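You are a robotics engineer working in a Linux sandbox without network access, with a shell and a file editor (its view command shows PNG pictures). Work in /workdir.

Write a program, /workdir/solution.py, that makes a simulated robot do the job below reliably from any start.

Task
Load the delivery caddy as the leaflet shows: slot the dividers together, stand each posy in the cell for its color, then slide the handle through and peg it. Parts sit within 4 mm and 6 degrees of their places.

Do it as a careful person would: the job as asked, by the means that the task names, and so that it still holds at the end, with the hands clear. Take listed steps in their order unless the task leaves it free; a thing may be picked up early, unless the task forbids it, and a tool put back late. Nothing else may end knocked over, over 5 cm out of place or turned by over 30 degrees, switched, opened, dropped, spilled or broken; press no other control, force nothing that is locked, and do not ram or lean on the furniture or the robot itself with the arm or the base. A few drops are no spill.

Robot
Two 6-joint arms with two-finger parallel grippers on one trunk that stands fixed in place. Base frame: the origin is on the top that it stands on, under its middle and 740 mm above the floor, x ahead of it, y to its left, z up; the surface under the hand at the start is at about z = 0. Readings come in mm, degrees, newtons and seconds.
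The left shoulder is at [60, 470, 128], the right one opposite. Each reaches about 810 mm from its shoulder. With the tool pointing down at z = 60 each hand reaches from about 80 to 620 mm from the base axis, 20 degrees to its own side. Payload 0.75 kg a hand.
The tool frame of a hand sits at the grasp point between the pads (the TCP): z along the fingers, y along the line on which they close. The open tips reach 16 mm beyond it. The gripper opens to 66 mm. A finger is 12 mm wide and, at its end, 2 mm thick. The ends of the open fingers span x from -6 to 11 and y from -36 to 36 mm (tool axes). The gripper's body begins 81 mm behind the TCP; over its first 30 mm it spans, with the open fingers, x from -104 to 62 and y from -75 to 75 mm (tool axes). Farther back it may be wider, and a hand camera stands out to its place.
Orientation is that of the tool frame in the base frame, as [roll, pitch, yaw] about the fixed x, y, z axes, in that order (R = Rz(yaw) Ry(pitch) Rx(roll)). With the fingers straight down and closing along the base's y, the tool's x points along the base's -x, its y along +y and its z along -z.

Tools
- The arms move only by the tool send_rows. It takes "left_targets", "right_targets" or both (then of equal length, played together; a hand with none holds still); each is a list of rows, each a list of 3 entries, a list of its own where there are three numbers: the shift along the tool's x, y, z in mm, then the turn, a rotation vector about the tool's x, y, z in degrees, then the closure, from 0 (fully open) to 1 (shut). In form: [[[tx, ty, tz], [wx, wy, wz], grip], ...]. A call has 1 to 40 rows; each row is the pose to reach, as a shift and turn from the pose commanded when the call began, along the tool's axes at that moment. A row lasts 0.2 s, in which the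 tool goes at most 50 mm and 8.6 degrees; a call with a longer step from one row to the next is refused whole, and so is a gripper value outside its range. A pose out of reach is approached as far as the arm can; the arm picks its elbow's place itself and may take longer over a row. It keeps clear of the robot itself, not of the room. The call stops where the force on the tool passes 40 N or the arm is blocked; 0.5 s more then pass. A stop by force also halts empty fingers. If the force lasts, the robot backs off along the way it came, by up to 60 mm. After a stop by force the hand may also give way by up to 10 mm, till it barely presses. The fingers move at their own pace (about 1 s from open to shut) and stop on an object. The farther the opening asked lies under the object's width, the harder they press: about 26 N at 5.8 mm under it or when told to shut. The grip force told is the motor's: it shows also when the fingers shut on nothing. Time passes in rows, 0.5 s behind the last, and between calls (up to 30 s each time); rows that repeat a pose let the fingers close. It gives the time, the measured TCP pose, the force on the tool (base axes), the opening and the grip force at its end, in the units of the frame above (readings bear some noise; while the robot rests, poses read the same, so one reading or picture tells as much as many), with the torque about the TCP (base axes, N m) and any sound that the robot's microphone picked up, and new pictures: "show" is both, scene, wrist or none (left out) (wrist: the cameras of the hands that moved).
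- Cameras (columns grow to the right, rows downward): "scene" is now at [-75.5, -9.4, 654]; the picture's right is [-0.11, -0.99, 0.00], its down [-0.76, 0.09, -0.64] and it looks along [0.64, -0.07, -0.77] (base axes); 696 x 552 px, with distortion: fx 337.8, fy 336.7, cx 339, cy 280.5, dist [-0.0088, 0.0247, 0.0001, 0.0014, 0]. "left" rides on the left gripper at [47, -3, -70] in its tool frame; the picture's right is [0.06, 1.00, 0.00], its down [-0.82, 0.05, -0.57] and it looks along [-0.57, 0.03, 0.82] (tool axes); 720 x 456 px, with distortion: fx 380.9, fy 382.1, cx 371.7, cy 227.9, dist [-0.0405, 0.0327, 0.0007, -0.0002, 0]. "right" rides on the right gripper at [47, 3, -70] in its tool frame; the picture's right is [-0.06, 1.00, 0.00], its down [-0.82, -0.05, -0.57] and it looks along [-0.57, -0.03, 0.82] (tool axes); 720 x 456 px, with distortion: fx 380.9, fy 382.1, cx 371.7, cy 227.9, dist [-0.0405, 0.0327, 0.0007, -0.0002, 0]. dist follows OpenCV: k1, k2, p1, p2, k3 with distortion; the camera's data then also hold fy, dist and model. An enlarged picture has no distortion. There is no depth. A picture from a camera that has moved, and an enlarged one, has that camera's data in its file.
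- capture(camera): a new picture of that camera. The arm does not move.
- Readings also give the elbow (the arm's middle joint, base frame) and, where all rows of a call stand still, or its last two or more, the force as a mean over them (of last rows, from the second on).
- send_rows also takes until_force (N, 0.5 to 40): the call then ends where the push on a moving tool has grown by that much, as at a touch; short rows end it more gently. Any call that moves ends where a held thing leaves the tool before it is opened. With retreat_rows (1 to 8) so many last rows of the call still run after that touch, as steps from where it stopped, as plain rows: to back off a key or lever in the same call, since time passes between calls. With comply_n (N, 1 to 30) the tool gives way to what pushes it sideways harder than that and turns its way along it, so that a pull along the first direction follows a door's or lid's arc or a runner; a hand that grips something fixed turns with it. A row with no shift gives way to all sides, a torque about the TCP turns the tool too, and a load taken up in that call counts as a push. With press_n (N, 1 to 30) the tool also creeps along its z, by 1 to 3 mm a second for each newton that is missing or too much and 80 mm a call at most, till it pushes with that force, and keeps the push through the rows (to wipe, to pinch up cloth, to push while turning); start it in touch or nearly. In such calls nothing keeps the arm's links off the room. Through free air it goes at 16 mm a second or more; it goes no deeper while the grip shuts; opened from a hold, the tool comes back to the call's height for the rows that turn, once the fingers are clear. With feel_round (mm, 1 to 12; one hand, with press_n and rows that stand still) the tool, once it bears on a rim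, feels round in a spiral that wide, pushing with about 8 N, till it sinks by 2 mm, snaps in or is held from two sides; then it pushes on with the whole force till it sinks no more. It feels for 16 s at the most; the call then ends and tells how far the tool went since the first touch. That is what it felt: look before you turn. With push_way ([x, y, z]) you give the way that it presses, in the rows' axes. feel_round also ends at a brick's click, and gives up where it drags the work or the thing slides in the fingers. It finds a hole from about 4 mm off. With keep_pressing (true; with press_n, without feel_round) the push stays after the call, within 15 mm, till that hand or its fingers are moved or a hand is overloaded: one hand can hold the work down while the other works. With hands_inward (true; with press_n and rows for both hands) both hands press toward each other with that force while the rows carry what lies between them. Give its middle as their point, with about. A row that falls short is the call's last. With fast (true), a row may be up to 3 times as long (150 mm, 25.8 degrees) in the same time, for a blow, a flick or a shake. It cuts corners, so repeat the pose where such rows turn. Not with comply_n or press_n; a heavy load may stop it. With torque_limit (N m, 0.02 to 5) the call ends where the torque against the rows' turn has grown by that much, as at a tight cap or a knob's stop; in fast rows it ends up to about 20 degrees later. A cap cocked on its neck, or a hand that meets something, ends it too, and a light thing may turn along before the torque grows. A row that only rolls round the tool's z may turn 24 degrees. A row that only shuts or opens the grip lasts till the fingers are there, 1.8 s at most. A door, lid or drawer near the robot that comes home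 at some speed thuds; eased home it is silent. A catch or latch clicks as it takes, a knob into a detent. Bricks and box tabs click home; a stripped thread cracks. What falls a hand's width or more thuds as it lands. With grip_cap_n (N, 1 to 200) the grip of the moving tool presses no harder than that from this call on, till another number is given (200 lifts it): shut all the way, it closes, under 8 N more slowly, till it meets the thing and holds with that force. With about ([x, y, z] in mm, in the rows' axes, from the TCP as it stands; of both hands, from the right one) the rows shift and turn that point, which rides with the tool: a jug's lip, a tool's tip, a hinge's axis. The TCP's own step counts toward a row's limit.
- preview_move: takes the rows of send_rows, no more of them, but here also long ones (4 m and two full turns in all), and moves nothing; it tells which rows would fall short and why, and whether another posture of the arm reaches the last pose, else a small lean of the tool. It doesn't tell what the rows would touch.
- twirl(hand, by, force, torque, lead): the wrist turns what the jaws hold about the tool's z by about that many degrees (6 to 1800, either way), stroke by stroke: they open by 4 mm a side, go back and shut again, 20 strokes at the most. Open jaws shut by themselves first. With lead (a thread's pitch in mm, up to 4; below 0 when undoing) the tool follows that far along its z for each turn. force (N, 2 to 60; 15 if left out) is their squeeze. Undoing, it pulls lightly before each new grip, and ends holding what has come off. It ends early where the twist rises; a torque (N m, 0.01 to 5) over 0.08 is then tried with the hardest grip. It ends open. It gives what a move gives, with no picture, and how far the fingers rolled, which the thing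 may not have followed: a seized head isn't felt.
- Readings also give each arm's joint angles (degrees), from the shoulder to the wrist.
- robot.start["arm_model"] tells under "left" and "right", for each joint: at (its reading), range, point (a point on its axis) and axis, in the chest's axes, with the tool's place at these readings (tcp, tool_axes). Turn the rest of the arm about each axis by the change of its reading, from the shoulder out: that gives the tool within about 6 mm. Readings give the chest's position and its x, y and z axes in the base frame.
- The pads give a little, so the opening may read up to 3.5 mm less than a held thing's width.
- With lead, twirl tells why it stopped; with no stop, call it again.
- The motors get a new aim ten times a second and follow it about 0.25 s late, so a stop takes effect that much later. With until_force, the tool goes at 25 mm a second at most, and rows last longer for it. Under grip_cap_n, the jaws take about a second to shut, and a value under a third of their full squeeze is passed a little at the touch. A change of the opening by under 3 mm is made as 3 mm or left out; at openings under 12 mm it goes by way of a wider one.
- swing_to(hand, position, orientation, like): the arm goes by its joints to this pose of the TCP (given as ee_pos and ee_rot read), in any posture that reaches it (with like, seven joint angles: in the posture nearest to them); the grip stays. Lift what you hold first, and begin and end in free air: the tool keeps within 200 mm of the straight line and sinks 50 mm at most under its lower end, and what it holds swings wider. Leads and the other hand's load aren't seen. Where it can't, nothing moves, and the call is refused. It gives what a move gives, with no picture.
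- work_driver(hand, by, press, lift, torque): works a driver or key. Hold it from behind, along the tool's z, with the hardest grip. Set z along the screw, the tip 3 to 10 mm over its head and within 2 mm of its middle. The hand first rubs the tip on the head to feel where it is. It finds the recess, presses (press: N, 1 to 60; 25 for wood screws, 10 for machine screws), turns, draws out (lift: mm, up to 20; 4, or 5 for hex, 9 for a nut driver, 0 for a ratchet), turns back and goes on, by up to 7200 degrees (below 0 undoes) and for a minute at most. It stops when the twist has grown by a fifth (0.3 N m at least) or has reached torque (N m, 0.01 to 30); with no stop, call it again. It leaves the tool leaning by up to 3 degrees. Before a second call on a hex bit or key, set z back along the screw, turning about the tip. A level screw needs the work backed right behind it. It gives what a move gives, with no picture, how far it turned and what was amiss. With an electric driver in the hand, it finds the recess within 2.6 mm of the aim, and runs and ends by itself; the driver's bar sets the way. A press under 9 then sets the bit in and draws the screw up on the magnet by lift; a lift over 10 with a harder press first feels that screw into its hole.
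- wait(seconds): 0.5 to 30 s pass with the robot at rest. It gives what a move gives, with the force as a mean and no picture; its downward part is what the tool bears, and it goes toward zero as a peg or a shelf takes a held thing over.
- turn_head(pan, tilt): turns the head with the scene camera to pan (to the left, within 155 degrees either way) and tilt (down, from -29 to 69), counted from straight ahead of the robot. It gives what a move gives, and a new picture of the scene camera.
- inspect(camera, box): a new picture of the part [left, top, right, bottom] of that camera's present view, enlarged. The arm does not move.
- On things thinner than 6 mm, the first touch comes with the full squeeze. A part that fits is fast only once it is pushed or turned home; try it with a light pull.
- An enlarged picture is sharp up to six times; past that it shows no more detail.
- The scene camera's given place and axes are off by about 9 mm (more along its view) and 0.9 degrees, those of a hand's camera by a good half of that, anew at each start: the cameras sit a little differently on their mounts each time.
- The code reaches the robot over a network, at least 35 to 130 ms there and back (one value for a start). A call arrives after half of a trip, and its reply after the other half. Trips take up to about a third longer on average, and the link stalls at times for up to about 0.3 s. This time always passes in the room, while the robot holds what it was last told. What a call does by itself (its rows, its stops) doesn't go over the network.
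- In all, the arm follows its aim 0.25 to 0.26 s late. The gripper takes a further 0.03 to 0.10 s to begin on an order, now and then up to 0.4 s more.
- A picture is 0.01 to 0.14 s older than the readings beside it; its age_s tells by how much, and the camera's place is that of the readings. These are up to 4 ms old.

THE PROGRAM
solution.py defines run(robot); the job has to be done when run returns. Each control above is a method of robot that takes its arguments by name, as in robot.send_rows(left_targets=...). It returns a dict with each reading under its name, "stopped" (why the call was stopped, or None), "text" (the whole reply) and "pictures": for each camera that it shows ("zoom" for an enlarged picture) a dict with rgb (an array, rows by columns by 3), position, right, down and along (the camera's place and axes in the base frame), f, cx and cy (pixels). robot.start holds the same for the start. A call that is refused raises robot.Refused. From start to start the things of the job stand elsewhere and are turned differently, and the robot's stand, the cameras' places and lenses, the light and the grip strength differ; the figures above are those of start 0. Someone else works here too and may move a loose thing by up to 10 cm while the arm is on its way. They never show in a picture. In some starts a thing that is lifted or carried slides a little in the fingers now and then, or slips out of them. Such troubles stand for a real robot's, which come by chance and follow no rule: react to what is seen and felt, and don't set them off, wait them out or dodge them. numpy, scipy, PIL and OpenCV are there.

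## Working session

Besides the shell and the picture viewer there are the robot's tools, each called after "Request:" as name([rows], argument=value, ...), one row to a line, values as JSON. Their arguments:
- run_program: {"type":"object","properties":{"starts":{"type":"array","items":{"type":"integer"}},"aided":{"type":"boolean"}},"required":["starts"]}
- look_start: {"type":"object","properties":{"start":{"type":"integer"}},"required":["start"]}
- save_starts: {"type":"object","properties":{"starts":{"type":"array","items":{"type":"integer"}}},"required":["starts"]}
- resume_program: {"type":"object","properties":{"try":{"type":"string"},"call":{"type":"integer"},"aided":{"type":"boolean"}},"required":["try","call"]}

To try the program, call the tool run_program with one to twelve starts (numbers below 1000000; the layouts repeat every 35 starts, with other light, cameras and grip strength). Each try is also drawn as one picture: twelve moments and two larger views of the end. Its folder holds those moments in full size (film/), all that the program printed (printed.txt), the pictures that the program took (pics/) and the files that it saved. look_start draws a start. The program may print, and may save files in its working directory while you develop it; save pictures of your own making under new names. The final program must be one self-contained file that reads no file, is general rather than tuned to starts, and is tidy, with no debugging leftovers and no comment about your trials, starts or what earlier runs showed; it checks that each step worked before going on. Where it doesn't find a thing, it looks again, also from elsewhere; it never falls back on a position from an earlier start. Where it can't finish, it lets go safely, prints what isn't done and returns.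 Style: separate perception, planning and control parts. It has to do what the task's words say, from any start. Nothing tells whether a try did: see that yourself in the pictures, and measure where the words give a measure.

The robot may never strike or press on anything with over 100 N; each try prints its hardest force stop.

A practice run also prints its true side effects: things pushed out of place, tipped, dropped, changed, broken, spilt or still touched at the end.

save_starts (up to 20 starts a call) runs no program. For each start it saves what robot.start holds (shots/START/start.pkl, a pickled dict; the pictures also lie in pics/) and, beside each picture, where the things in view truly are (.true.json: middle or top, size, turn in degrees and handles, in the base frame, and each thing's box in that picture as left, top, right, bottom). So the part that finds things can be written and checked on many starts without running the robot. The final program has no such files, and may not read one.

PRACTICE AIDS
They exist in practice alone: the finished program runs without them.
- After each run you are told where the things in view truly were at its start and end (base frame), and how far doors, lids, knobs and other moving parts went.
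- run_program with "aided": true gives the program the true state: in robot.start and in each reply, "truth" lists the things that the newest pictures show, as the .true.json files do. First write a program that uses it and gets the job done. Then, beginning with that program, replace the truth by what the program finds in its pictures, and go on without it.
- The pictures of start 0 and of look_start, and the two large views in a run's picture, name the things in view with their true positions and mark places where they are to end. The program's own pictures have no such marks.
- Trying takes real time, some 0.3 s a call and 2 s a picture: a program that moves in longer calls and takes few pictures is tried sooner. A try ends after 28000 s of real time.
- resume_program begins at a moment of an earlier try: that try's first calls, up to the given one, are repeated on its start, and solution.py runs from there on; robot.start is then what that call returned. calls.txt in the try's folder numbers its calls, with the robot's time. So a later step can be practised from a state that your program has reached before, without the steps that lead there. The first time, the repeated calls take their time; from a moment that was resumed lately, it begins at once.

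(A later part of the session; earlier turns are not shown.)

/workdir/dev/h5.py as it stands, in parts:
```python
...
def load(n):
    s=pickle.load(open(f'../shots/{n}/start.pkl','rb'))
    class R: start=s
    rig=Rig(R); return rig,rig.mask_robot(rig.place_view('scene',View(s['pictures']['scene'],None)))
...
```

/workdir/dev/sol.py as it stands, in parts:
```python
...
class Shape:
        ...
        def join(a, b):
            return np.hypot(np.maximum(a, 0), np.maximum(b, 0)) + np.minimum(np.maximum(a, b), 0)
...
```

```bash
cd /workdir/dev; cat src/b_kit.py | sed -n 1,110p; cat inj5.py; cat w3.py; cat w4.py
```

```text
# ======================================================================================
# The kit. The caddy's frame has x along it to the robot's right and y across it, away.
# ======================================================================================
FLOOR = 10.0                    # top of the caddy's floor
RIM = 57.0                      # top of its long walls
POST_INNER, POST_OUTER, POST_TOP = 126.0, 136.0, 174.0
EYE = 131.0                     # from the caddy's middle to that of a post's eye
WEDGED = 8.5                    # the angle by which the bar can tip in one eye
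PITCH = 63.0                    # from one short divider to the next
ROW = 31.5                      # from the long divider to the middle of a cell
HANDLE_HEIGHT = 152.0
DIVIDER_HEIGHT = 44.0
BAR_HALF, PEG_HOLE = 168.0, 146.0
SHANK = 26.0
POSY_HEIGHT = 124.0


def caddy_shape():
    edges, pieces, blocks = [], [cuboid(-136, 136, -70, 70, 0, FLOOR)], [block(-136, 136, -70, 70, 0, FLOOR)]
    outline = [(70, 2), (70, RIM), (20, 77), (20, 168), (14, POST_TOP)]
    eye = 9.75
    low, high = HANDLE_HEIGHT - eye, HANDLE_HEIGHT + eye
    for s in (1, -1):
        a, b = s * POST_INNER, s * POST_OUTER
        edges += prism_edges(prism(mirrored(outline), 0, a, b)) + prism_edges(cuboid(a, b, -eye, eye, low, high))
        pieces += [prism(mirrored(outline[:3]), 0, a, b), prism(mirrored([(20, high)] + outline[3:]), 0, a, b),
                   cuboid(a, b, -20, 20, 50, low), cuboid(a, b, eye, 20, 50, 168), cuboid(a, b, -eye, -20, 50, 168),
                   cuboid(-136, 136, s * 62, s * 70, 0, RIM - 0.5)]
        edges += [((-126, s * y, z), (126, s * y, z)) for y, z in ((70, 2), (70, RIM - 0.5), (62, RIM - 0.5), (62, FLOOR))]
        edges += [((a, -62, FLOOR), (a, 62, FLOOR))] + [((a, y, FLOOR), (a, y, RIM)) for y in (62, -62)]
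        blocks += [block(a, b, -20, 20, 0, POST_TOP), block(a, b, -70, 70, 0, 66), block(a, b, -45, 45, 0, 77),
                   block(-136, 136, s * 62, s * 70, 0, RIM)]
    return Shape(edges, pieces, blocks)


def divider_shape(half, notches, up):
    """Its frame is in the middle of the lower edge, x along it. Notches open upward or downward."""
    notched = [(x + dx, z) for x in notches
               for dx, z in ((-4.6, 44), (-2.6, 40), (-2.6, 22), (2.6, 22), (2.6, 40), (4.6, 44))]
    outline = [(x, z if up else 44 - z) for x, z in [(half, 0), (-half, 0), (-half, 44)] + notched + [(half, 44)]]
    cuts = [-half - 2.6] + list(notches) + [half + 2.6]
    pieces = [cuboid(a + 2.6, b - 2.6, -2, 2, 0, 44) for a, b in zip(cuts, cuts[1:])]
    pieces.append(cuboid(-half, half, -2, 2, 0 if up else 44, 22))
    balls = [(x, 0, z, 2) for x in np.linspace(2 - half, half - 2, int(half / 6)) for z in (2, 22, 42)]
    return Shape(prism_edges(prism(outline, 1, -2, 2)), pieces, [block(-half, half, -2, 2, 0, 44)], balls, 2.0)


def footing(pose):
    """For a divider's pose: the level frame on its lower edge with y the way it leans, and the angle of that lean."""
    foot, head = sorted(apply(pose, [0 * Z, DIVIDER_HEIGHT * Z]), key=lambda point: point[2])
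    along = pose[:3, 0] * np.copysign(1, np.cross(pose[:3, 0], head - foot)[2])
    return shift(foot) @ turn(heading(along) * Z), np.degrees(np.arccos(unit(head - foot)[2]))


def bar_shape():
    """Its frame is in its middle, x along it, z along the peg holes."""
    body, tips = (prism(mirrored([(r, -r), (r, r)]), 0, -x, x) for r, x in ((9, BAR_HALF - 9), (6, BAR_HALF)))
    edges = prism_edges(body)[8:] + prism_edges(tips)[:8] + list(zip(body, tips))
    for x, z in itertools.product((PEG_HOLE, -PEG_HOLE), (9, -9)):
        edges += ring_edges(circle(5.3, z) + x * X)
    balls = [(x, y, z, 3) for x in np.linspace(-165, 165, 25) for y in (6, -6) for z in (6, -6)]
    return Shape(edges, [np.vstack([body, tips])], [block(-BAR_HALF, BAR_HALF, -9, 9, -9, 9)], balls)


def peg_shape():
    """Its frame is under the head; the shank points along -z."""
    head, shank = [(7.9, 0), (7.9, 18.7), (6.4, 20)], [(2.1, -SHANK), (3.9, 5.4 - SHANK), (3.9, 0)]
    return TurnedShape([(0, -SHANK), *shank, *head, (0, 20)], head[:1], [head, shank],
                       [drum(8, 0, 20), drum(4, -SHANK, 0)],
                       [(0, 0, 12, 8), (0, 0, 8, 8), (0, 0, -6, 4), (0, 0, -14, 4), (0, 0, -22, 4)], 1.0)


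def posy_shape():
    """Its frame is under the vase."""
    body, neck = [(25.5, 0), (26, 3), (26, 43.3), (14, 60.7)], [(14, 60.7), (14, 77.7)]
    lip, rose = [(14, 77.7), (16, 82)], [(14, 82), (21, 100), (22, 114), (15, POSY_HEIGHT)]
    balls = [(0, 0, 27, 26), (0, 0, 66, 16), (0, 0, 103, 21)] + [(*p, 8) for z in (8, 37) for p in circle(18, z, 10)]
    return TurnedShape([(0, 0), *body, *lip, (0, 82)], lip[1:], [body, neck, lip, rose],
                       [drum(26, 0, 46), drum(19, 0, 54), drum(16, 0, 88), globe(21, 104)], balls, 2.0)


def rack_shape():
    """Its frame is on the table under its middle, x along the grooves."""
    rails = [(38.6, 49.5), (2.6, 33.4), (-33.4, -2.6), (-49.5, -38.6)]
    boxes = [(-135, 135, a, b, 6, 16) for a, b in rails] + [(-135, 135, -49.5, 49.5, 0, 6)]
    pieces = [cuboid(*box) for box in boxes]
    return Shape([e for p in pieces for e in prism_edges(p)], pieces, [block(*box) for box in boxes], spacing=5.0)


def peg_block_shape():
    box = (-45, 45, -17, 17, 0, 34)
    holes = [edge for x in (24, -24) for edge in ring_edges(circle(5, 34, 12) + x * X)]
    return Shape(prism_edges(cuboid(*box)) + holes, [cuboid(*box)], [block(*box)], fill(box, 5, 25))


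SHAPES = {"caddy": caddy_shape(), "long divider": divider_shape(125.5, (-PITCH, 0, PITCH), True),
          "short divider": divider_shape(61.5, (0,), False), "bar": bar_shape(), "peg": peg_shape(),
          "posy": posy_shape(), "rack": rack_shape(), "peg block": peg_block_shape()}
PACKING = [("long divider", shift(0, 36, 6))] + [("short divider", shift(x, y, 6)) for x, y in ((-75, 0), (75, 0), (0, -36))]

BACK_ROW = ("yellow", "pink", "white", "purple")        # from left to right, as on the leaflet
FRONT_ROW = ("pink", "white", "purple", "yellow")

Step = namedtuple("Step", "name kind colour seat")
HANDLE = Step("the handle", "bar", None, shift(0, 0, HANDLE_HEIGHT))
STEPS = (
    [Step("the long divider", "long divider", None, shift(0, 0, FLOOR))]
    + [Step(f"the {name} short divider", "short divider", None, flat_pose(x, 0, 90, FLOOR))
_I={'done':set()}
_pick5=Job.pick
def pick5(self,thing,arm,*a):
    _pick5(self,thing,arm,*a); n=len(self.placed)
    if 'rng' not in _I: _I['rng']=np.random.default_rng(int(abs(self.rig.robot.start['pictures']['scene']['rgb'].sum()))+SALT)
    r=_I['rng']
    if 'divider' in thing.kind and n not in _I['done'] and n<DROPS:
        _I['done'].add(n); off=(r.uniform(-7,8),r.uniform(-30,0),r.uniform(-5,5))
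        arm.glide(thing.pose@shift(0,*off[:2])@turn(off[2]*X)@inv(arm.hold)); print('!! INJECT drop',thing,np.round(off,1))
        for c in (0.75,1): self.rig.robot.send_rows(**{arm.hand+'_targets':[[[0,0,0 if c<1 else -12],[0,0,0],c]]*2})
        arm.command=arm.command@shift(-12*Z); arm.rest()
Job.pick=pick5
_ns5=Job.next_step
def ns5(self):
    if len(self.placed)<DROPS+1: _ns5(self)
Job.next_step=ns5
def _tr5(s,r,b,searches):
    rack=s.kit[1]
    if TR['u']>1 and rack.pose is not None:
        for t in s.kit[-4:]:
            if t.carrier is None and t.pose is not None: rel=inv(rack.pose)@t.pose; print('   FALLEN',t,apply(rel,22*Z).round(0),'yaw',round(heading(rel[:,0])),'lean',round(footing(t.pose)[1]))
        print('   true',[(apply(inv(rack.pose),t['centre']).round(0).tolist(),round(t['yaw']-heading(rack.pose[:,0]))) for t in TR['t'] or [] if 'divider' in t['name']])
    pickle.dump(dict(views=list(range(TR['u']-len(searches)+1,TR['u']+1)),before=b,after=[t.pose for t in s.kit],taken=[t.taken_from for t in s.kit],carrier=[t.carrier and s.kit.index(t.carrier) for t in s.kit],seat=[t.seat for t in s.kit],truth=TR['t']),open(f"seek{TR['u']}.pkl",'wb'))
wrap(Scene,'seek',lambda s,*a,**k:[t.pose for t in s.kit],_tr5)
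def _g5(s,r,b,*a,**k):
    if _I.get('v'): say(s,'     glide')
wrap(Arm,'glide',after=_g5)
for _m in ('scoop','drag'): wrap(Job,_m,lambda *a:_I.update(v=1),lambda *a:_I.update(v=0))
SALT,DROPS=0,2
from data import *
import solution as S
def cases(pat):
    for f in sorted(glob.glob(f'/workdir/runs/{pat}/seek*.pkl'),key=lambda f:(f.split('/')[3],int(f.split('seek')[1][:-4]))):
        d=pickle.load(open(f,'rb')); run=f.split('/')[3]
        lost=[i for i in range(14,18) if d['before'][i] is None and d['taken'][i] is not None and d['carrier'][i] is None]
        if not lost or d['before'][1] is None or max(d['views'])>=40: continue
        sc=Scene(None)
        for t,p,tk,c,s in zip(sc.kit,d['before'],d['taken'],d['carrier'],d['seat']): t.pose,t.taken_from,t.carrier,t.seat=p,tk,None if c is None else sc.kit[c],s
        dv=sc.kit[lost[0]]; tc=next((t for t in d['truth'] if t['name']=='delivery caddy'),None)
        if tc is None or sc.caddy.pose is None: continue
        W=sc.caddy.pose@inv(truth_pose(tc)); mids=[apply(t.pose,22*Z) for t in sc.things if t.kind==dv.kind]+[np.full(3,1e4)]
        tr=[apply(W,t['centre']) for t in d['truth'] if t['name']==dv.kind]
        if not tr: continue
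        true=max(tr,key=lambda c:min(norm(c-m) for m in mids))
        yield run[:3]+'_'+run.split('start')[1]+':'+str(d['views'][-1]),sc,dv,[load_view(f'/workdir/runs/{run}/view{n}.pkl')[0] for n in d['views']],true
def show(dv,p): rel=inv(dv.taken_from)@p; return np.r_[apply(rel,22*Z),heading(rel[1:3,1])].round(0)
if __name__=='__main__':
  ims=[]
  for name,sc,dv,views,true in cases(sys.argv[1]):
    print(name,dv,apply(inv(dv.taken_from),true).round(0),len(views))
    row=[]
    for v in (views[0],views[-1]):
        im=v.rgb[...,::-1]
        if im.shape[1]>800: c=v.project(true).astype(int); im=np.pad(im,((200,200),(200,200),(0,0)))[c[1]+50:c[1]+350,c[0]+90:c[0]+310]
        row.append(cv2.resize(im,(im.shape[1]*300//im.shape[0],300)))
    im=np.hstack(row); im=np.pad(im,((0,0),(0,max(0,700-im.shape[1])),(0,0)))[:,:700].copy(); cv2.putText(im,name+str(apply(inv(dv.taken_from),true).round(0)),(3,14),0,.5,(0,255,255)); ims.append(im)
  ims+=[0*ims[0]]*(-len(ims)%3); cv2.imwrite('a.png',np.vstack([np.hstack(ims[i:i+3]) for i in range(0,len(ims),3)]))
from w3 import *
from multiprocessing import Pool
def work(c):
    name,sc,dv,views,true=c; ses=[Search(v) for v in views]; out=[]
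    for p in sc.fallen_poses(dv):
        if p[2,2]<-0.8: continue
        r=dict(h=show(dv,p))
        for key,vs in (('p',views[-1:]),('j',views)):
            f=locate(vs,dv.shape,p,(5,2.5,1,2.5,0.7,1.5),sc.things,footing(p)[0]); t=Thing(dv.kind,f.pose)
            b=dv.shape.balls
            r[key]=dict(s=show(dv,f.pose),merit=f.merit,n=f.count,share=f.share,cm=[s.colour_match(t,sc.things) for s in ses],ov=any(overlap(t,o) for o in sc.things),gap=clearance(apply(f.pose,b[:,:3]),b[:,3],sc.things))
        out.append(r)
    return name,str(dv),apply(inv(dv.taken_from),true),out
if __name__=='__main__':
    cv2.setNumThreads(0)
    with Pool(2) as P: R=P.map(work,list(cases(sys.argv[1])),1)
    pickle.dump(R,open('w4.pkl','wb'))
    for name,k,true,out in R:
        print(name,k,true.round(0),len(out))
        for key in 'pj':
            print('  ',key,' | '.join(f"{r[key]['s']} {r[key]['merit']:.2f} n{r[key]['n']} c{r[key]['cm'][-1][1]:.1f}{' OV'*int(r[key]['ov'])}" for r in sorted(out,key=lambda r:-r[key]['merit'])[:4]))
```

```bash
cd /workdir/dev; cat build.py; head -30 data.py; cat dbg.py | head -60; python3 - <<'E'
import pickle,numpy as np
R=pickle.load(open('w4.pkl','rb'))
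for name,k,true,out in R:
    print(name,k,true.round(0),len(out))
    for key in 'j':
        print('  ',' | '.join(f"{r[key]['s']} {r[key]['merit']:.2f} n{r[key]['n']} c{r[key]['cm'][-1][1]:.1f}{' OV'*int(r[key]['ov'])}" for r in sorted(out,key=lambda r:-r[key]['merit'])[:3]))
E
```

```text
import glob,sys
src=''.join(open(f).read() for f in sorted(glob.glob('/workdir/dev/src/*.py')))
open('/workdir/dev/sol.py','w').write(src)
extra=''.join('\n\n'+open(f).read() for f in sys.argv[1:])
open('/workdir/solution.py','w').write(src+extra)
import sys; sys.path.insert(0,'/workdir')
from solution import *
import glob,json,os
def things_of(tr):
    cols=iter(FRONT_ROW+BACK_ROW)
    T=[Thing(KIND[t['name']],truth_pose(t),next(cols) if t['name']=='table posy' else None) for t in tr]
    return T+[Thing('rack',T[1].pose@shift(0,-36,-6))]
from PIL import Image
def pic(f):
    d=json.load(open(f.replace('.png','.json'))); d['rgb']=np.array(Image.open(f).convert('RGB')); return d
def job_at(run,call=None):
    S,field=pickle.load(open(f'/workdir/runs/{run}/states.pkl','rb')); d=S[min(S) if call is None else max(k for k in S if k<=call)]
    class R: start=pickle.load(open(f'/workdir/shots/{int(run.split("start")[1])%35}/start.pkl','rb'))
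    job=Job(R); sc=job.scene
    for t,(p,s,c) in zip(sc.kit,d['kit']): t.pose,t.seat,t.carrier=p,s,None if c is None else sc.kit[c]
    job.placed={k:sc.kit[i] for k,i in d['placed'].items()}; job.rig.scene_mount=d['mount']; sc.clutter.field=field.astype(float); sc.surveyed=True
    for a,e in zip(job.arms,d['arms']):
        e=dict(e); a.model.nominal_camera=e.pop('cam'); a.model.set_errors(e.pop('errors')); h=e.pop('held'); a.held=None if h is None else sc.kit[h]; a.__dict__.update(e)
        r=job.rig.readings; r[a.hand+'_ee_pos']=a.command[:3,3]; r[a.hand+'_ee_rot']=Rotation.from_matrix(a.command[:3,:3]).as_euler('xyz',degrees=True); r[a.hand+'_joint angles']=np.insert(a.model.solve(a.command),2,0)
    return job
def panos(pat='*'):
    for f in sorted(glob.glob(f'/workdir/runs/{pat}/pano.pkl')):
        v,d=load_view(f); n=int(f.split('start')[1].split('/')[0])
        tr=json.load(open(f'/workdir/shots/{n%35}/pics/000_scene.true.json'))['things']
        yield n,v,things_of(tr)
def shots(ns=range(35)):
    for n in ns:
        s=pickle.load(open(f'/workdir/shots/{n}/start.pkl','rb'))
        class R: start=s
        rig=Rig(R); v=rig.mask_robot(rig.place_view('scene',View(s['pictures']['scene'],None)))
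import sys,pickle,time,traceback
np.set_printoptions(precision=2,suppress=True,linewidth=200)
_n=[0]
def overlay(views,shape,pose,others=(),tag=''):
    ims=[]
    for v in views:
        im=cv2.convertScaleAbs(v.rgb,alpha=min(2.5,115/v.rgb[v.blind==0].mean()) if (v.blind==0).any() else 1)[...,::-1].copy(); o=Outline(v,shape,pose,pose,others)
        im[cv2.morphologyEx(v.blind,cv2.MORPH_GRADIENT,np.ones((2,2)))>0]=(255,0,255)
        for p in np.rint(o.pixels).astype(int): im[p[1]:p[1]+2,p[0]:p[0]+2]=(0,255,0)
        ims.append(im)
    H=max(i.shape[0] for i in ims)
    _n[0]+=1; cv2.imwrite(f'o{_n[0]:03d}_{tag}.jpg',np.hstack([np.pad(i,((0,H-i.shape[0]),(0,0),(0,0))) for i in ims])); return _n[0]
KIND={'delivery caddy':'caddy','handle bar':'bar','handle peg':'peg','table posy':'posy','long divider':'long divider','short divider':'short divider'}
def truth_pose(t):
    k=KIND[t['name']]; yaw=t['yaw']; c=t['centre']
    if k=='caddy' and yaw>0: yaw-=180
    if k=='peg': return flat_pose(c[0],c[1],yaw+90,8)@turn(Y*-90)@shift(0,0,3)
    return flat_pose(c[0],c[1],yaw,{'bar':9,'long divider':6,'short divider':6}.get(k,0))
def jmove(arm,pose):
    q0,q1=arm.q,arm.model.joints(pose); arm.travel([q0+np.outer(np.linspace(0,1,50),q1-q0)])
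def say(a,t=''):
    r=a.rig.readings; h=a.hand; print(t,r['time_s'],h,a.pose[:3,3].round(1),'F',r[h+'_wrist_force'],'o',r[h+'_opening'],r[h+'_grasp_force'],r['stopped'] or '',r.get('sound',''))
def save_view(v,name,**k):
    pickle.dump(dict(png=cv2.imencode('.png',v.rgb)[1],blind=cv2.imencode('.png',v.blind)[1],pose=v.pose,told=v.told,focal=v.focal,centre=v.centre,dist=v.dist,**k),open(name,'wb'))
def load_view(name):
    d=pickle.load(open(name,'rb')); T=d['told']
    v=View(dict(rgb=cv2.imdecode(d['png'],-1),position=T[:3,3],right=T[:3,0],down=T[:3,1],along=T[:3,2],f=d['focal'][0],fy=d['focal'][1],cx=d['centre'][0]+.5,cy=d['centre'][1]+.5,dist=d['dist']),d['pose'])
    v.blind=cv2.imdecode(d['blind'],-1); return v,d
def angle_between(a, b):
    return np.degrees(np.arccos(np.clip(unit(a) @ unit(b), -1, 1)))


043_440:4 short divider [ 1. -2. 22.] 92
   [ 2. -1. 21.  6.] 0.94 n444 c0.5 | [ 3.  0. 23. 12.] 0.76 n367 c0.4 OV | [  2.  16.  24. 121.] 0.64 n266 c0.5
043_441:4 long divider [-0.  1. 22.] 110
   [-0.  2. 21. -3.] 0.92 n798 c0.7 | [ 0.  3. 21. -1.] 0.92 n787 c0.7 OV | [ -2.  -1.  22. -12.] 0.86 n735 c0.8 OV
043_442:4 short divider [ 2. 33. 14.] 91
   [  4.  33.  13. -90.] 0.91 n416 c0.8 | [  4.  33.  12. -90.] 0.91 n415 c0.8 | [  4.  34.  12. -91.] 0.88 n404 c0.8
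043_443:4 long divider [-4.  2. 22.] 86
   [-5.  2. 22. -5.] 0.94 n803 c0.8 | [ -0. -31.  28.  21.] 0.73 n434 c0.0 OV | [ -5.  -9.  26. -47.] 0.71 n606 c0.8
043_444:4 long divider [  2. -12.  14.] 97
   [  2. -10.  13.  89.] 0.86 n390 c0.6 | [  2. -11.  13.  89.] 0.86 n391 c0.6 | [  2. -11.  13.  89.] 0.86 n393 c0.6
043_444:7 long divider [  2. -12.  14.] 97
   [  3. -10.  11.  90.] 0.91 n193 c0.5 OV | [  2. -10.  12.  90.] 0.90 n192 c0.4 | [  2. -10.  13.  90.] 0.89 n195 c0.4
043_444:11 short divider [ -62. -290.   11.] 83
   [ 11. -26.  29.  34.] 0.94 n388 c0.6 | [-3. -7. 26. 25.] 0.73 n229 c0.0 | [  2. -56.  15.  18.] 0.72 n250 c0.0 OV
043_445:4 long divider [ 3. -0. 22.] 102
   [ -1. -29.  28.  27.] 0.79 n494 c0.0 OV | [ -1. -35.  46.  43.] 0.74 n712 c0.3 | [   6.  -34.   46. -136.] 0.73 n675 c0.3
043_445:7 short divider [-10.   3.  23.] 82
   [-4. 84.  7. 52.] 0.68 n245 c0.0 OV | [ -8.  29.  51. -67.] 0.65 n423 c0.5 | [   6.   18.   29. -140.] 0.65 n441 c0.4
043_446:4 long divider [ 2. 31.  5.] 96
   [   0.   31.    6. -118.] 0.89 n764 c0.6 | [   1.   30.    2. -108.] 0.75 n422 c0.6 | [  -7.   23.   16. -115.] 0.70 n626 c0.6
043_447:4 short divider [  5. -13.  15.] 96
   [  5. -12.  14.  90.] 0.92 n451 c0.7 | [  5. -12.  14.  90.] 0.90 n447 c0.7 | [  5. -12.  14.  90.] 0.89 n444 c0.7
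043_448:4 long divider [-2.  0. 23.] 126
   [-1.  1. 21.  1.] 0.94 n735 c0.5 | [ -2.  -4.  22. -12.] 0.84 n668 c0.8 OV | [ 1.  5. 18.  0.] 0.74 n576 c0.7 OV
043_448:7 short divider [-3. -0. 23.] 89
   [-3. -1. 22. -2.] 0.90 n374 c0.5 OV | [  0. -17.  14. -86.] 0.71 n308 c0.3 | [ -4. -59.  32.  19.] 0.70 n327 c0.0
043_448:8 short divider [-3. -0. 23.] 82
   [  5. -55.  16.  15.] 0.93 n258 c0.0 | [-2. 27. 31. 24.] 0.93 n212 c0.0 | [  1. -54.  16.  19.] 0.92 n182 c0.0 OV
043_449:4 long divider [-1. -4. 34.] 100
   [-0. -4. 29. -8.] 0.71 n686 c0.7 | [ -5. -31.  28.  19.] 0.70 n441 c0.3 OV | [ -0. -21.  27.  40.] 0.69 n455 c0.0
043_451:4 long divider [ 1. -2. 22.] 105
   [ 2. -2. 22.  6.] 0.81 n697 c0.5 | [ 2.  4. 24. 24.] 0.78 n761 c0.8 OV | [ -0. -18.  19. 114.] 0.74 n334 c0.4
```

```bash
cd /workdir/runs; for s in 442 447 448 450 451; do echo == $s; grep -E "INJECT|FALLEN|true|Setback|Scoop|Drag|scoop|drag|Giving|loaded|Not done" 043_start$s/out.txt | cut -c1-190 | head -20; done
```

```text
== 442
!! INJECT drop long divider [ -6.1 -23.8  -2. ]
!! INJECT drop short divider [  7.  -14.   -1.6]
Setback: the short divider slipped out of the left hand.
   FALLEN short divider [-70.  34.  19.] yaw 0 lean 89
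   true [([-139.0, -288.0, 31.0], -102), ([-67.0, 32.0, 19.0], 1), ([80.0, 1.0, 27.0], 1), ([5.0, -35.0, 27.0], 1)]
Not done: the left short divider, the yellow posy of the back row, the pink posy of the back row, the purple posy of the back row, the white posy of the back row, the pink posy of the front 
== 447
!! INJECT drop long divider [ -4.9 -17.   -4.5]
!! INJECT drop short divider [ 6.7 -5.3 -2.4]
Setback: the short divider slipped out of the left hand.
   FALLEN short divider [-69. -11.  19.] yaw 4 lean 88
   true [([-78.0, -296.0, 31.0], -92), ([-64.0, -20.0, 19.0], 2), ([81.0, -10.0, 27.0], -2), ([5.0, -47.0, 27.0], -2)]
Not done: the left short divider, the yellow posy of the back row, the pink posy of the back row, the purple posy of the back row, the white posy of the back row, the pink posy of the front 
== 448
!! INJECT drop long divider [ -2.1 -28.2  -1.2]
Setback: the long divider slipped out of the left hand.
   FALLEN long divider [-1. 38. 28.] yaw 0 lean 1
   true [([-4.0, 40.0, 27.0], 1), ([-78.0, 3.0, 27.0], 1), ([72.0, 5.0, 27.0], 1), ([-2.0, -32.0, 27.0], 1)]
!! INJECT drop short divider [  2.  -28.5   3.8]
Setback: the short divider slipped out of the left hand.
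   true [([-63.0, -260.0, 30.0], -88), ([-80.0, 6.0, 27.0], 0), ([72.0, 6.0, 27.0], 0), ([-3.0, -30.0, 27.0], 0)]
   FALLEN short divider [-79.  -1.  36.] yaw 0 lean 8
   true [([-60.0, -264.0, 30.0], -88), ([-79.0, 3.0, 26.0], 0), ([73.0, 5.0, 26.0], 0), ([-3.0, -32.0, 26.0], 0)]
Not done: the left short divider, the yellow posy of the back row, the pink posy of the back row, the purple posy of the back row, the white posy of the back row, the pink posy of the front 
== 450
!! INJECT drop long divider [  3.1 -27.2  -2.1]
!! INJECT drop short divider [ -5.8 -28.6  -3.5]
Not done: the left short divider, the yellow posy of the back row, the pink posy of the back row, the purple posy of the back row, the white posy of the back row, the pink posy of the front 
== 451
!! INJECT drop long divider [  1.  -12.8   1.4]
Setback: the long divider slipped out of the left hand.
   FALLEN long divider [-5. 32. 32.] yaw 0 lean 1
   true [([2.0, 42.0, 27.0], 1), ([-75.0, 7.0, 27.0], 1), ([75.0, 8.0, 27.0], 1), ([1.0, -28.0, 27.0], 1)]
!! INJECT drop short divider [ -5.6 -22.8  -3.6]
Not done: the left short divider, the yellow posy of the back row, the pink posy of the back row, the purple posy of the back row, the white posy of the back row, the pink posy of the front 
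```

```bash
cd /workdir/dev; python3 build.py dbg.py; cp ../solution.py soldbg.py; cp v4_clean.py ../solution.py; sed -i 's/^import sys; sys.path.insert(0,.\/workdir.)$/import sys/; s/^from solution import \*/from soldbg import */' data.py; sed -i 's/^import solution as S/import soldbg as S/' w3.py; head -3 data.py; grep -n "import" mock.py; cat > bd.sh <<'E'
#!/bin/sh
# debug build for offline use only
cd /workdir/dev; cat src/*.py dbg.py > soldbg.py
E
chmod +x bd.sh; ./bd.sh; python3 w3.py '043_*'; cat src/e_calib.py; grep -n "def look" -A32 src/h_control.py; grep -n "def panorama" -A22 src/h_control.py
```

```text
import sys
from soldbg import *
import glob,json,os
2:from data import *
3:import solution as S
043_440:4 short divider [ 1. -2. 22.] 3
043_441:4 long divider [-0.  1. 22.] 3
043_442:4 short divider [ 2. 33. 14.] 3
043_443:4 long divider [-4.  2. 22.] 3
043_444:4 long divider [  2. -12.  14.] 3
043_444:7 long divider [  2. -12.  14.] 3
043_444:11 short divider [ -62. -290.   11.] 3
043_445:4 long divider [ 3. -0. 22.] 3
043_445:7 short divider [-10.   3.  23.] 3
043_446:4 long divider [ 2. 31.  5.] 3
043_447:4 short divider [  5. -13.  15.] 3
043_448:4 long divider [-2.  0. 23.] 3
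043_448:7 short divider [-3. -0. 23.] 3
043_448:8 short divider [-3. -0. 23.] 1
043_449:4 long divider [-1. -4. 34.] 3
043_451:4 long divider [ 1. -2. 22.] 3


# ======================================================================================
# Perception: where the cameras and the hands truly are
# ======================================================================================
def camera_from_caddy(view, caddy, spread, others=()):
    """Finds the view's camera from the caddy; the fit's pose is that of the camera."""
    fit = locate([view], caddy.shape, caddy.pose, spread, others, pivot=view.pose)
    fit.pose = caddy.pose @ inv(fit.pose) @ view.pose
    return fit


class Calibration:
    """Collects true poses of a hand's camera and solves for the errors of the arm's readings."""

    MODEL_NOISE = np.array([0.25, 0.25, 0.3, 0.05, 0.05, 0.05])

    def __init__(self, model):
        self.model, self.sightings = model, []
        self.model.set_errors(np.zeros(len(ArmModel.SPREAD)))
        self.covariance = np.diag(ArmModel.SPREAD ** 2)

    def add(self, view, fit):
        whitener = np.linalg.cholesky(inv(inv(fit.information) + np.diag(self.MODEL_NOISE ** 2))).T
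        self.sightings.append((self.model.joints_of_picture(view.told), fit.pose, whitener))
        solution = least_squares(self.residuals, self.model.errors, x_scale=ArmModel.SPREAD)
        self.model.set_errors(solution.x)
        self.covariance = inv(solution.jac.T @ solution.jac)

    def misfits(self):
        joints, seen, whiteners = (np.array(column) for column in zip(*self.sightings))
        return np.einsum("nij,nj->ni", whiteners, twist_of(inv(seen) @ self.model.tool(joints) @ self.model.camera))

    def residuals(self, errors):
        self.model.set_errors(errors)
        misfits = self.misfits()
        return np.r_[errors / ArmModel.SPREAD, (misfits / (1 + (misfits ** 2).sum(1, keepdims=True) / 25) ** 0.35).ravel()]

    def doubt(self, q):
        """The spread of the camera's twist that is still to be expected at these joint readings."""
        errors = self.model.errors
        back, variance = inv(self.model.tool(q) @ self.model.camera), 0
        for change in np.linalg.cholesky(self.covariance).T:
            self.model.set_errors(errors + change)
            variance = variance + twist_of(back @ self.model.tool(q) @ self.model.camera) ** 2
        self.model.set_errors(errors)
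        return np.sqrt(variance)
208:    def look(self, camera, points=None, border=12.0):
209-        """A picture from the camera; with points, enlarged to them and a border (mm) round them."""
210-        lens = self.lens(camera)
211-        picture = None
212-        if points is not None and lens.depth(points).min() > 20:
213-            pixels, rim = lens.project(points), border * lens.focal[0] / lens.depth(points).mean()
214-            low, high = np.clip(pixels.min(0) - rim, 0, lens.size), np.clip(pixels.max(0) + rim, 0, lens.size)
215-            part = max(((high - low) / lens.size).max(), 1 / 6 if camera == "scene" else 1 / 3)
216-            if part < 0.85:
217-                low = np.clip((low + high - part * lens.size) / 2, 0, (1 - part) * lens.size)
218-                box = np.rint(np.r_[low, low + part * lens.size]).astype(int).tolist()
219-                picture = self.call("inspect", camera=camera, box=box)["pictures"]["zoom"]
220-        if picture is None:
221-            picture = self.call("capture", camera=camera)["pictures"][camera]
222-        return self.mask_robot(self.place_view(camera, View(picture, None)))
223-
224-    def panorama(self, columns=3, rows=2):
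225-        """One sharp view of the whole working area, joined from enlarged pictures."""
226-        lens = self.lens("scene")
227-        area = lens.project([(x, y, z) for x, reach, z in ((-40, 380, 0), (130, 600, 0), (700, 600, 200)) for y in (reach, -reach)])
228-        low, high = np.clip(area.min(0), 0, lens.size), np.clip(area.max(0), 0, lens.size)
229-        tile = lens.size * ((high - low) / (columns, rows) / lens.size).max() * 1.06
230-        corners = itertools.product(np.linspace(low[0], high[0] - tile[0], columns), np.linspace(low[1], high[1] - tile[1], rows))
231-        pictures = [self.call("inspect", camera="scene", box=np.rint(np.r_[c, c + tile]).astype(int).tolist())["pictures"]["zoom"]
232-                    for c in corners]
233-        f = 900.0
234-        cx, cy = (lens.centre - low - 4) * f / lens.focal
235-        size = ((high - low - 8) * f / lens.focal).astype(int)
236-        rgb = np.zeros((*size[::-1], 3), np.uint8)
237-        for p in pictures:
238-            k = f / p["f"]
239-            warp = np.array([[k, 0, cx - 0.5 - k * (p["cx"] - 0.5)], [0, k, cy - 0.5 - k * (p["cy"] - 0.5)]])
240-            part = cv2.warpAffine(np.asarray(p["rgb"]), warp, size, flags=cv2.INTER_CUBIC, borderMode=cv2.BORDER_REPLICATE)
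224:    def panorama(self, columns=3, rows=2):
225-        """One sharp view of the whole working area, joined from enlarged pictures."""
226-        lens = self.lens("scene")
227-        area = lens.project([(x, y, z) for x, reach, z in ((-40, 380, 0), (130, 600, 0), (700, 600, 200)) for y in (reach, -reach)])
228-        low, high = np.clip(area.min(0), 0, lens.size), np.clip(area.max(0), 0, lens.size)
229-        tile = lens.size * ((high - low) / (columns, rows) / lens.size).max() * 1.06
230-        corners = itertools.product(np.linspace(low[0], high[0] - tile[0], columns), np.linspace(low[1], high[1] - tile[1], rows))
231-        pictures = [self.call("inspect", camera="scene", box=np.rint(np.r_[c, c + tile]).astype(int).tolist())["pictures"]["zoom"]
232-                    for c in corners]
233-        f = 900.0
234-        cx, cy = (lens.centre - low - 4) * f / lens.focal
235-        size = ((high - low - 8) * f / lens.focal).astype(int)
236-        rgb = np.zeros((*size[::-1], 3), np.uint8)
237-        for p in pictures:
238-            k = f / p["f"]
239-            warp = np.array([[k, 0, cx - 0.5 - k * (p["cx"] - 0.5)], [0, k, cy - 0.5 - k * (p["cy"] - 0.5)]])
240-            part = cv2.warpAffine(np.asarray(p["rgb"]), warp, size, flags=cv2.INTER_CUBIC, borderMode=cv2.BORDER_REPLICATE)
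241-            inside = cv2.warpAffine(np.ones(np.shape(p["rgb"])[:2], np.uint8), warp, size, flags=cv2.INTER_NEAREST) > 0
242-            shared = inside & rgb.any(2)
243-            gain = (rgb[shared].sum(0) + 1.0) / (part[shared].sum(0) + 1.0)
244-            rgb[inside] = np.clip(part[inside] * gain + 0.5, 0, 255)
245-        return self.mask_robot(self.place_view("scene", View({**pictures[0], "rgb": rgb, "f": f, "cx": cx, "cy": cy}, None)))
246-
```

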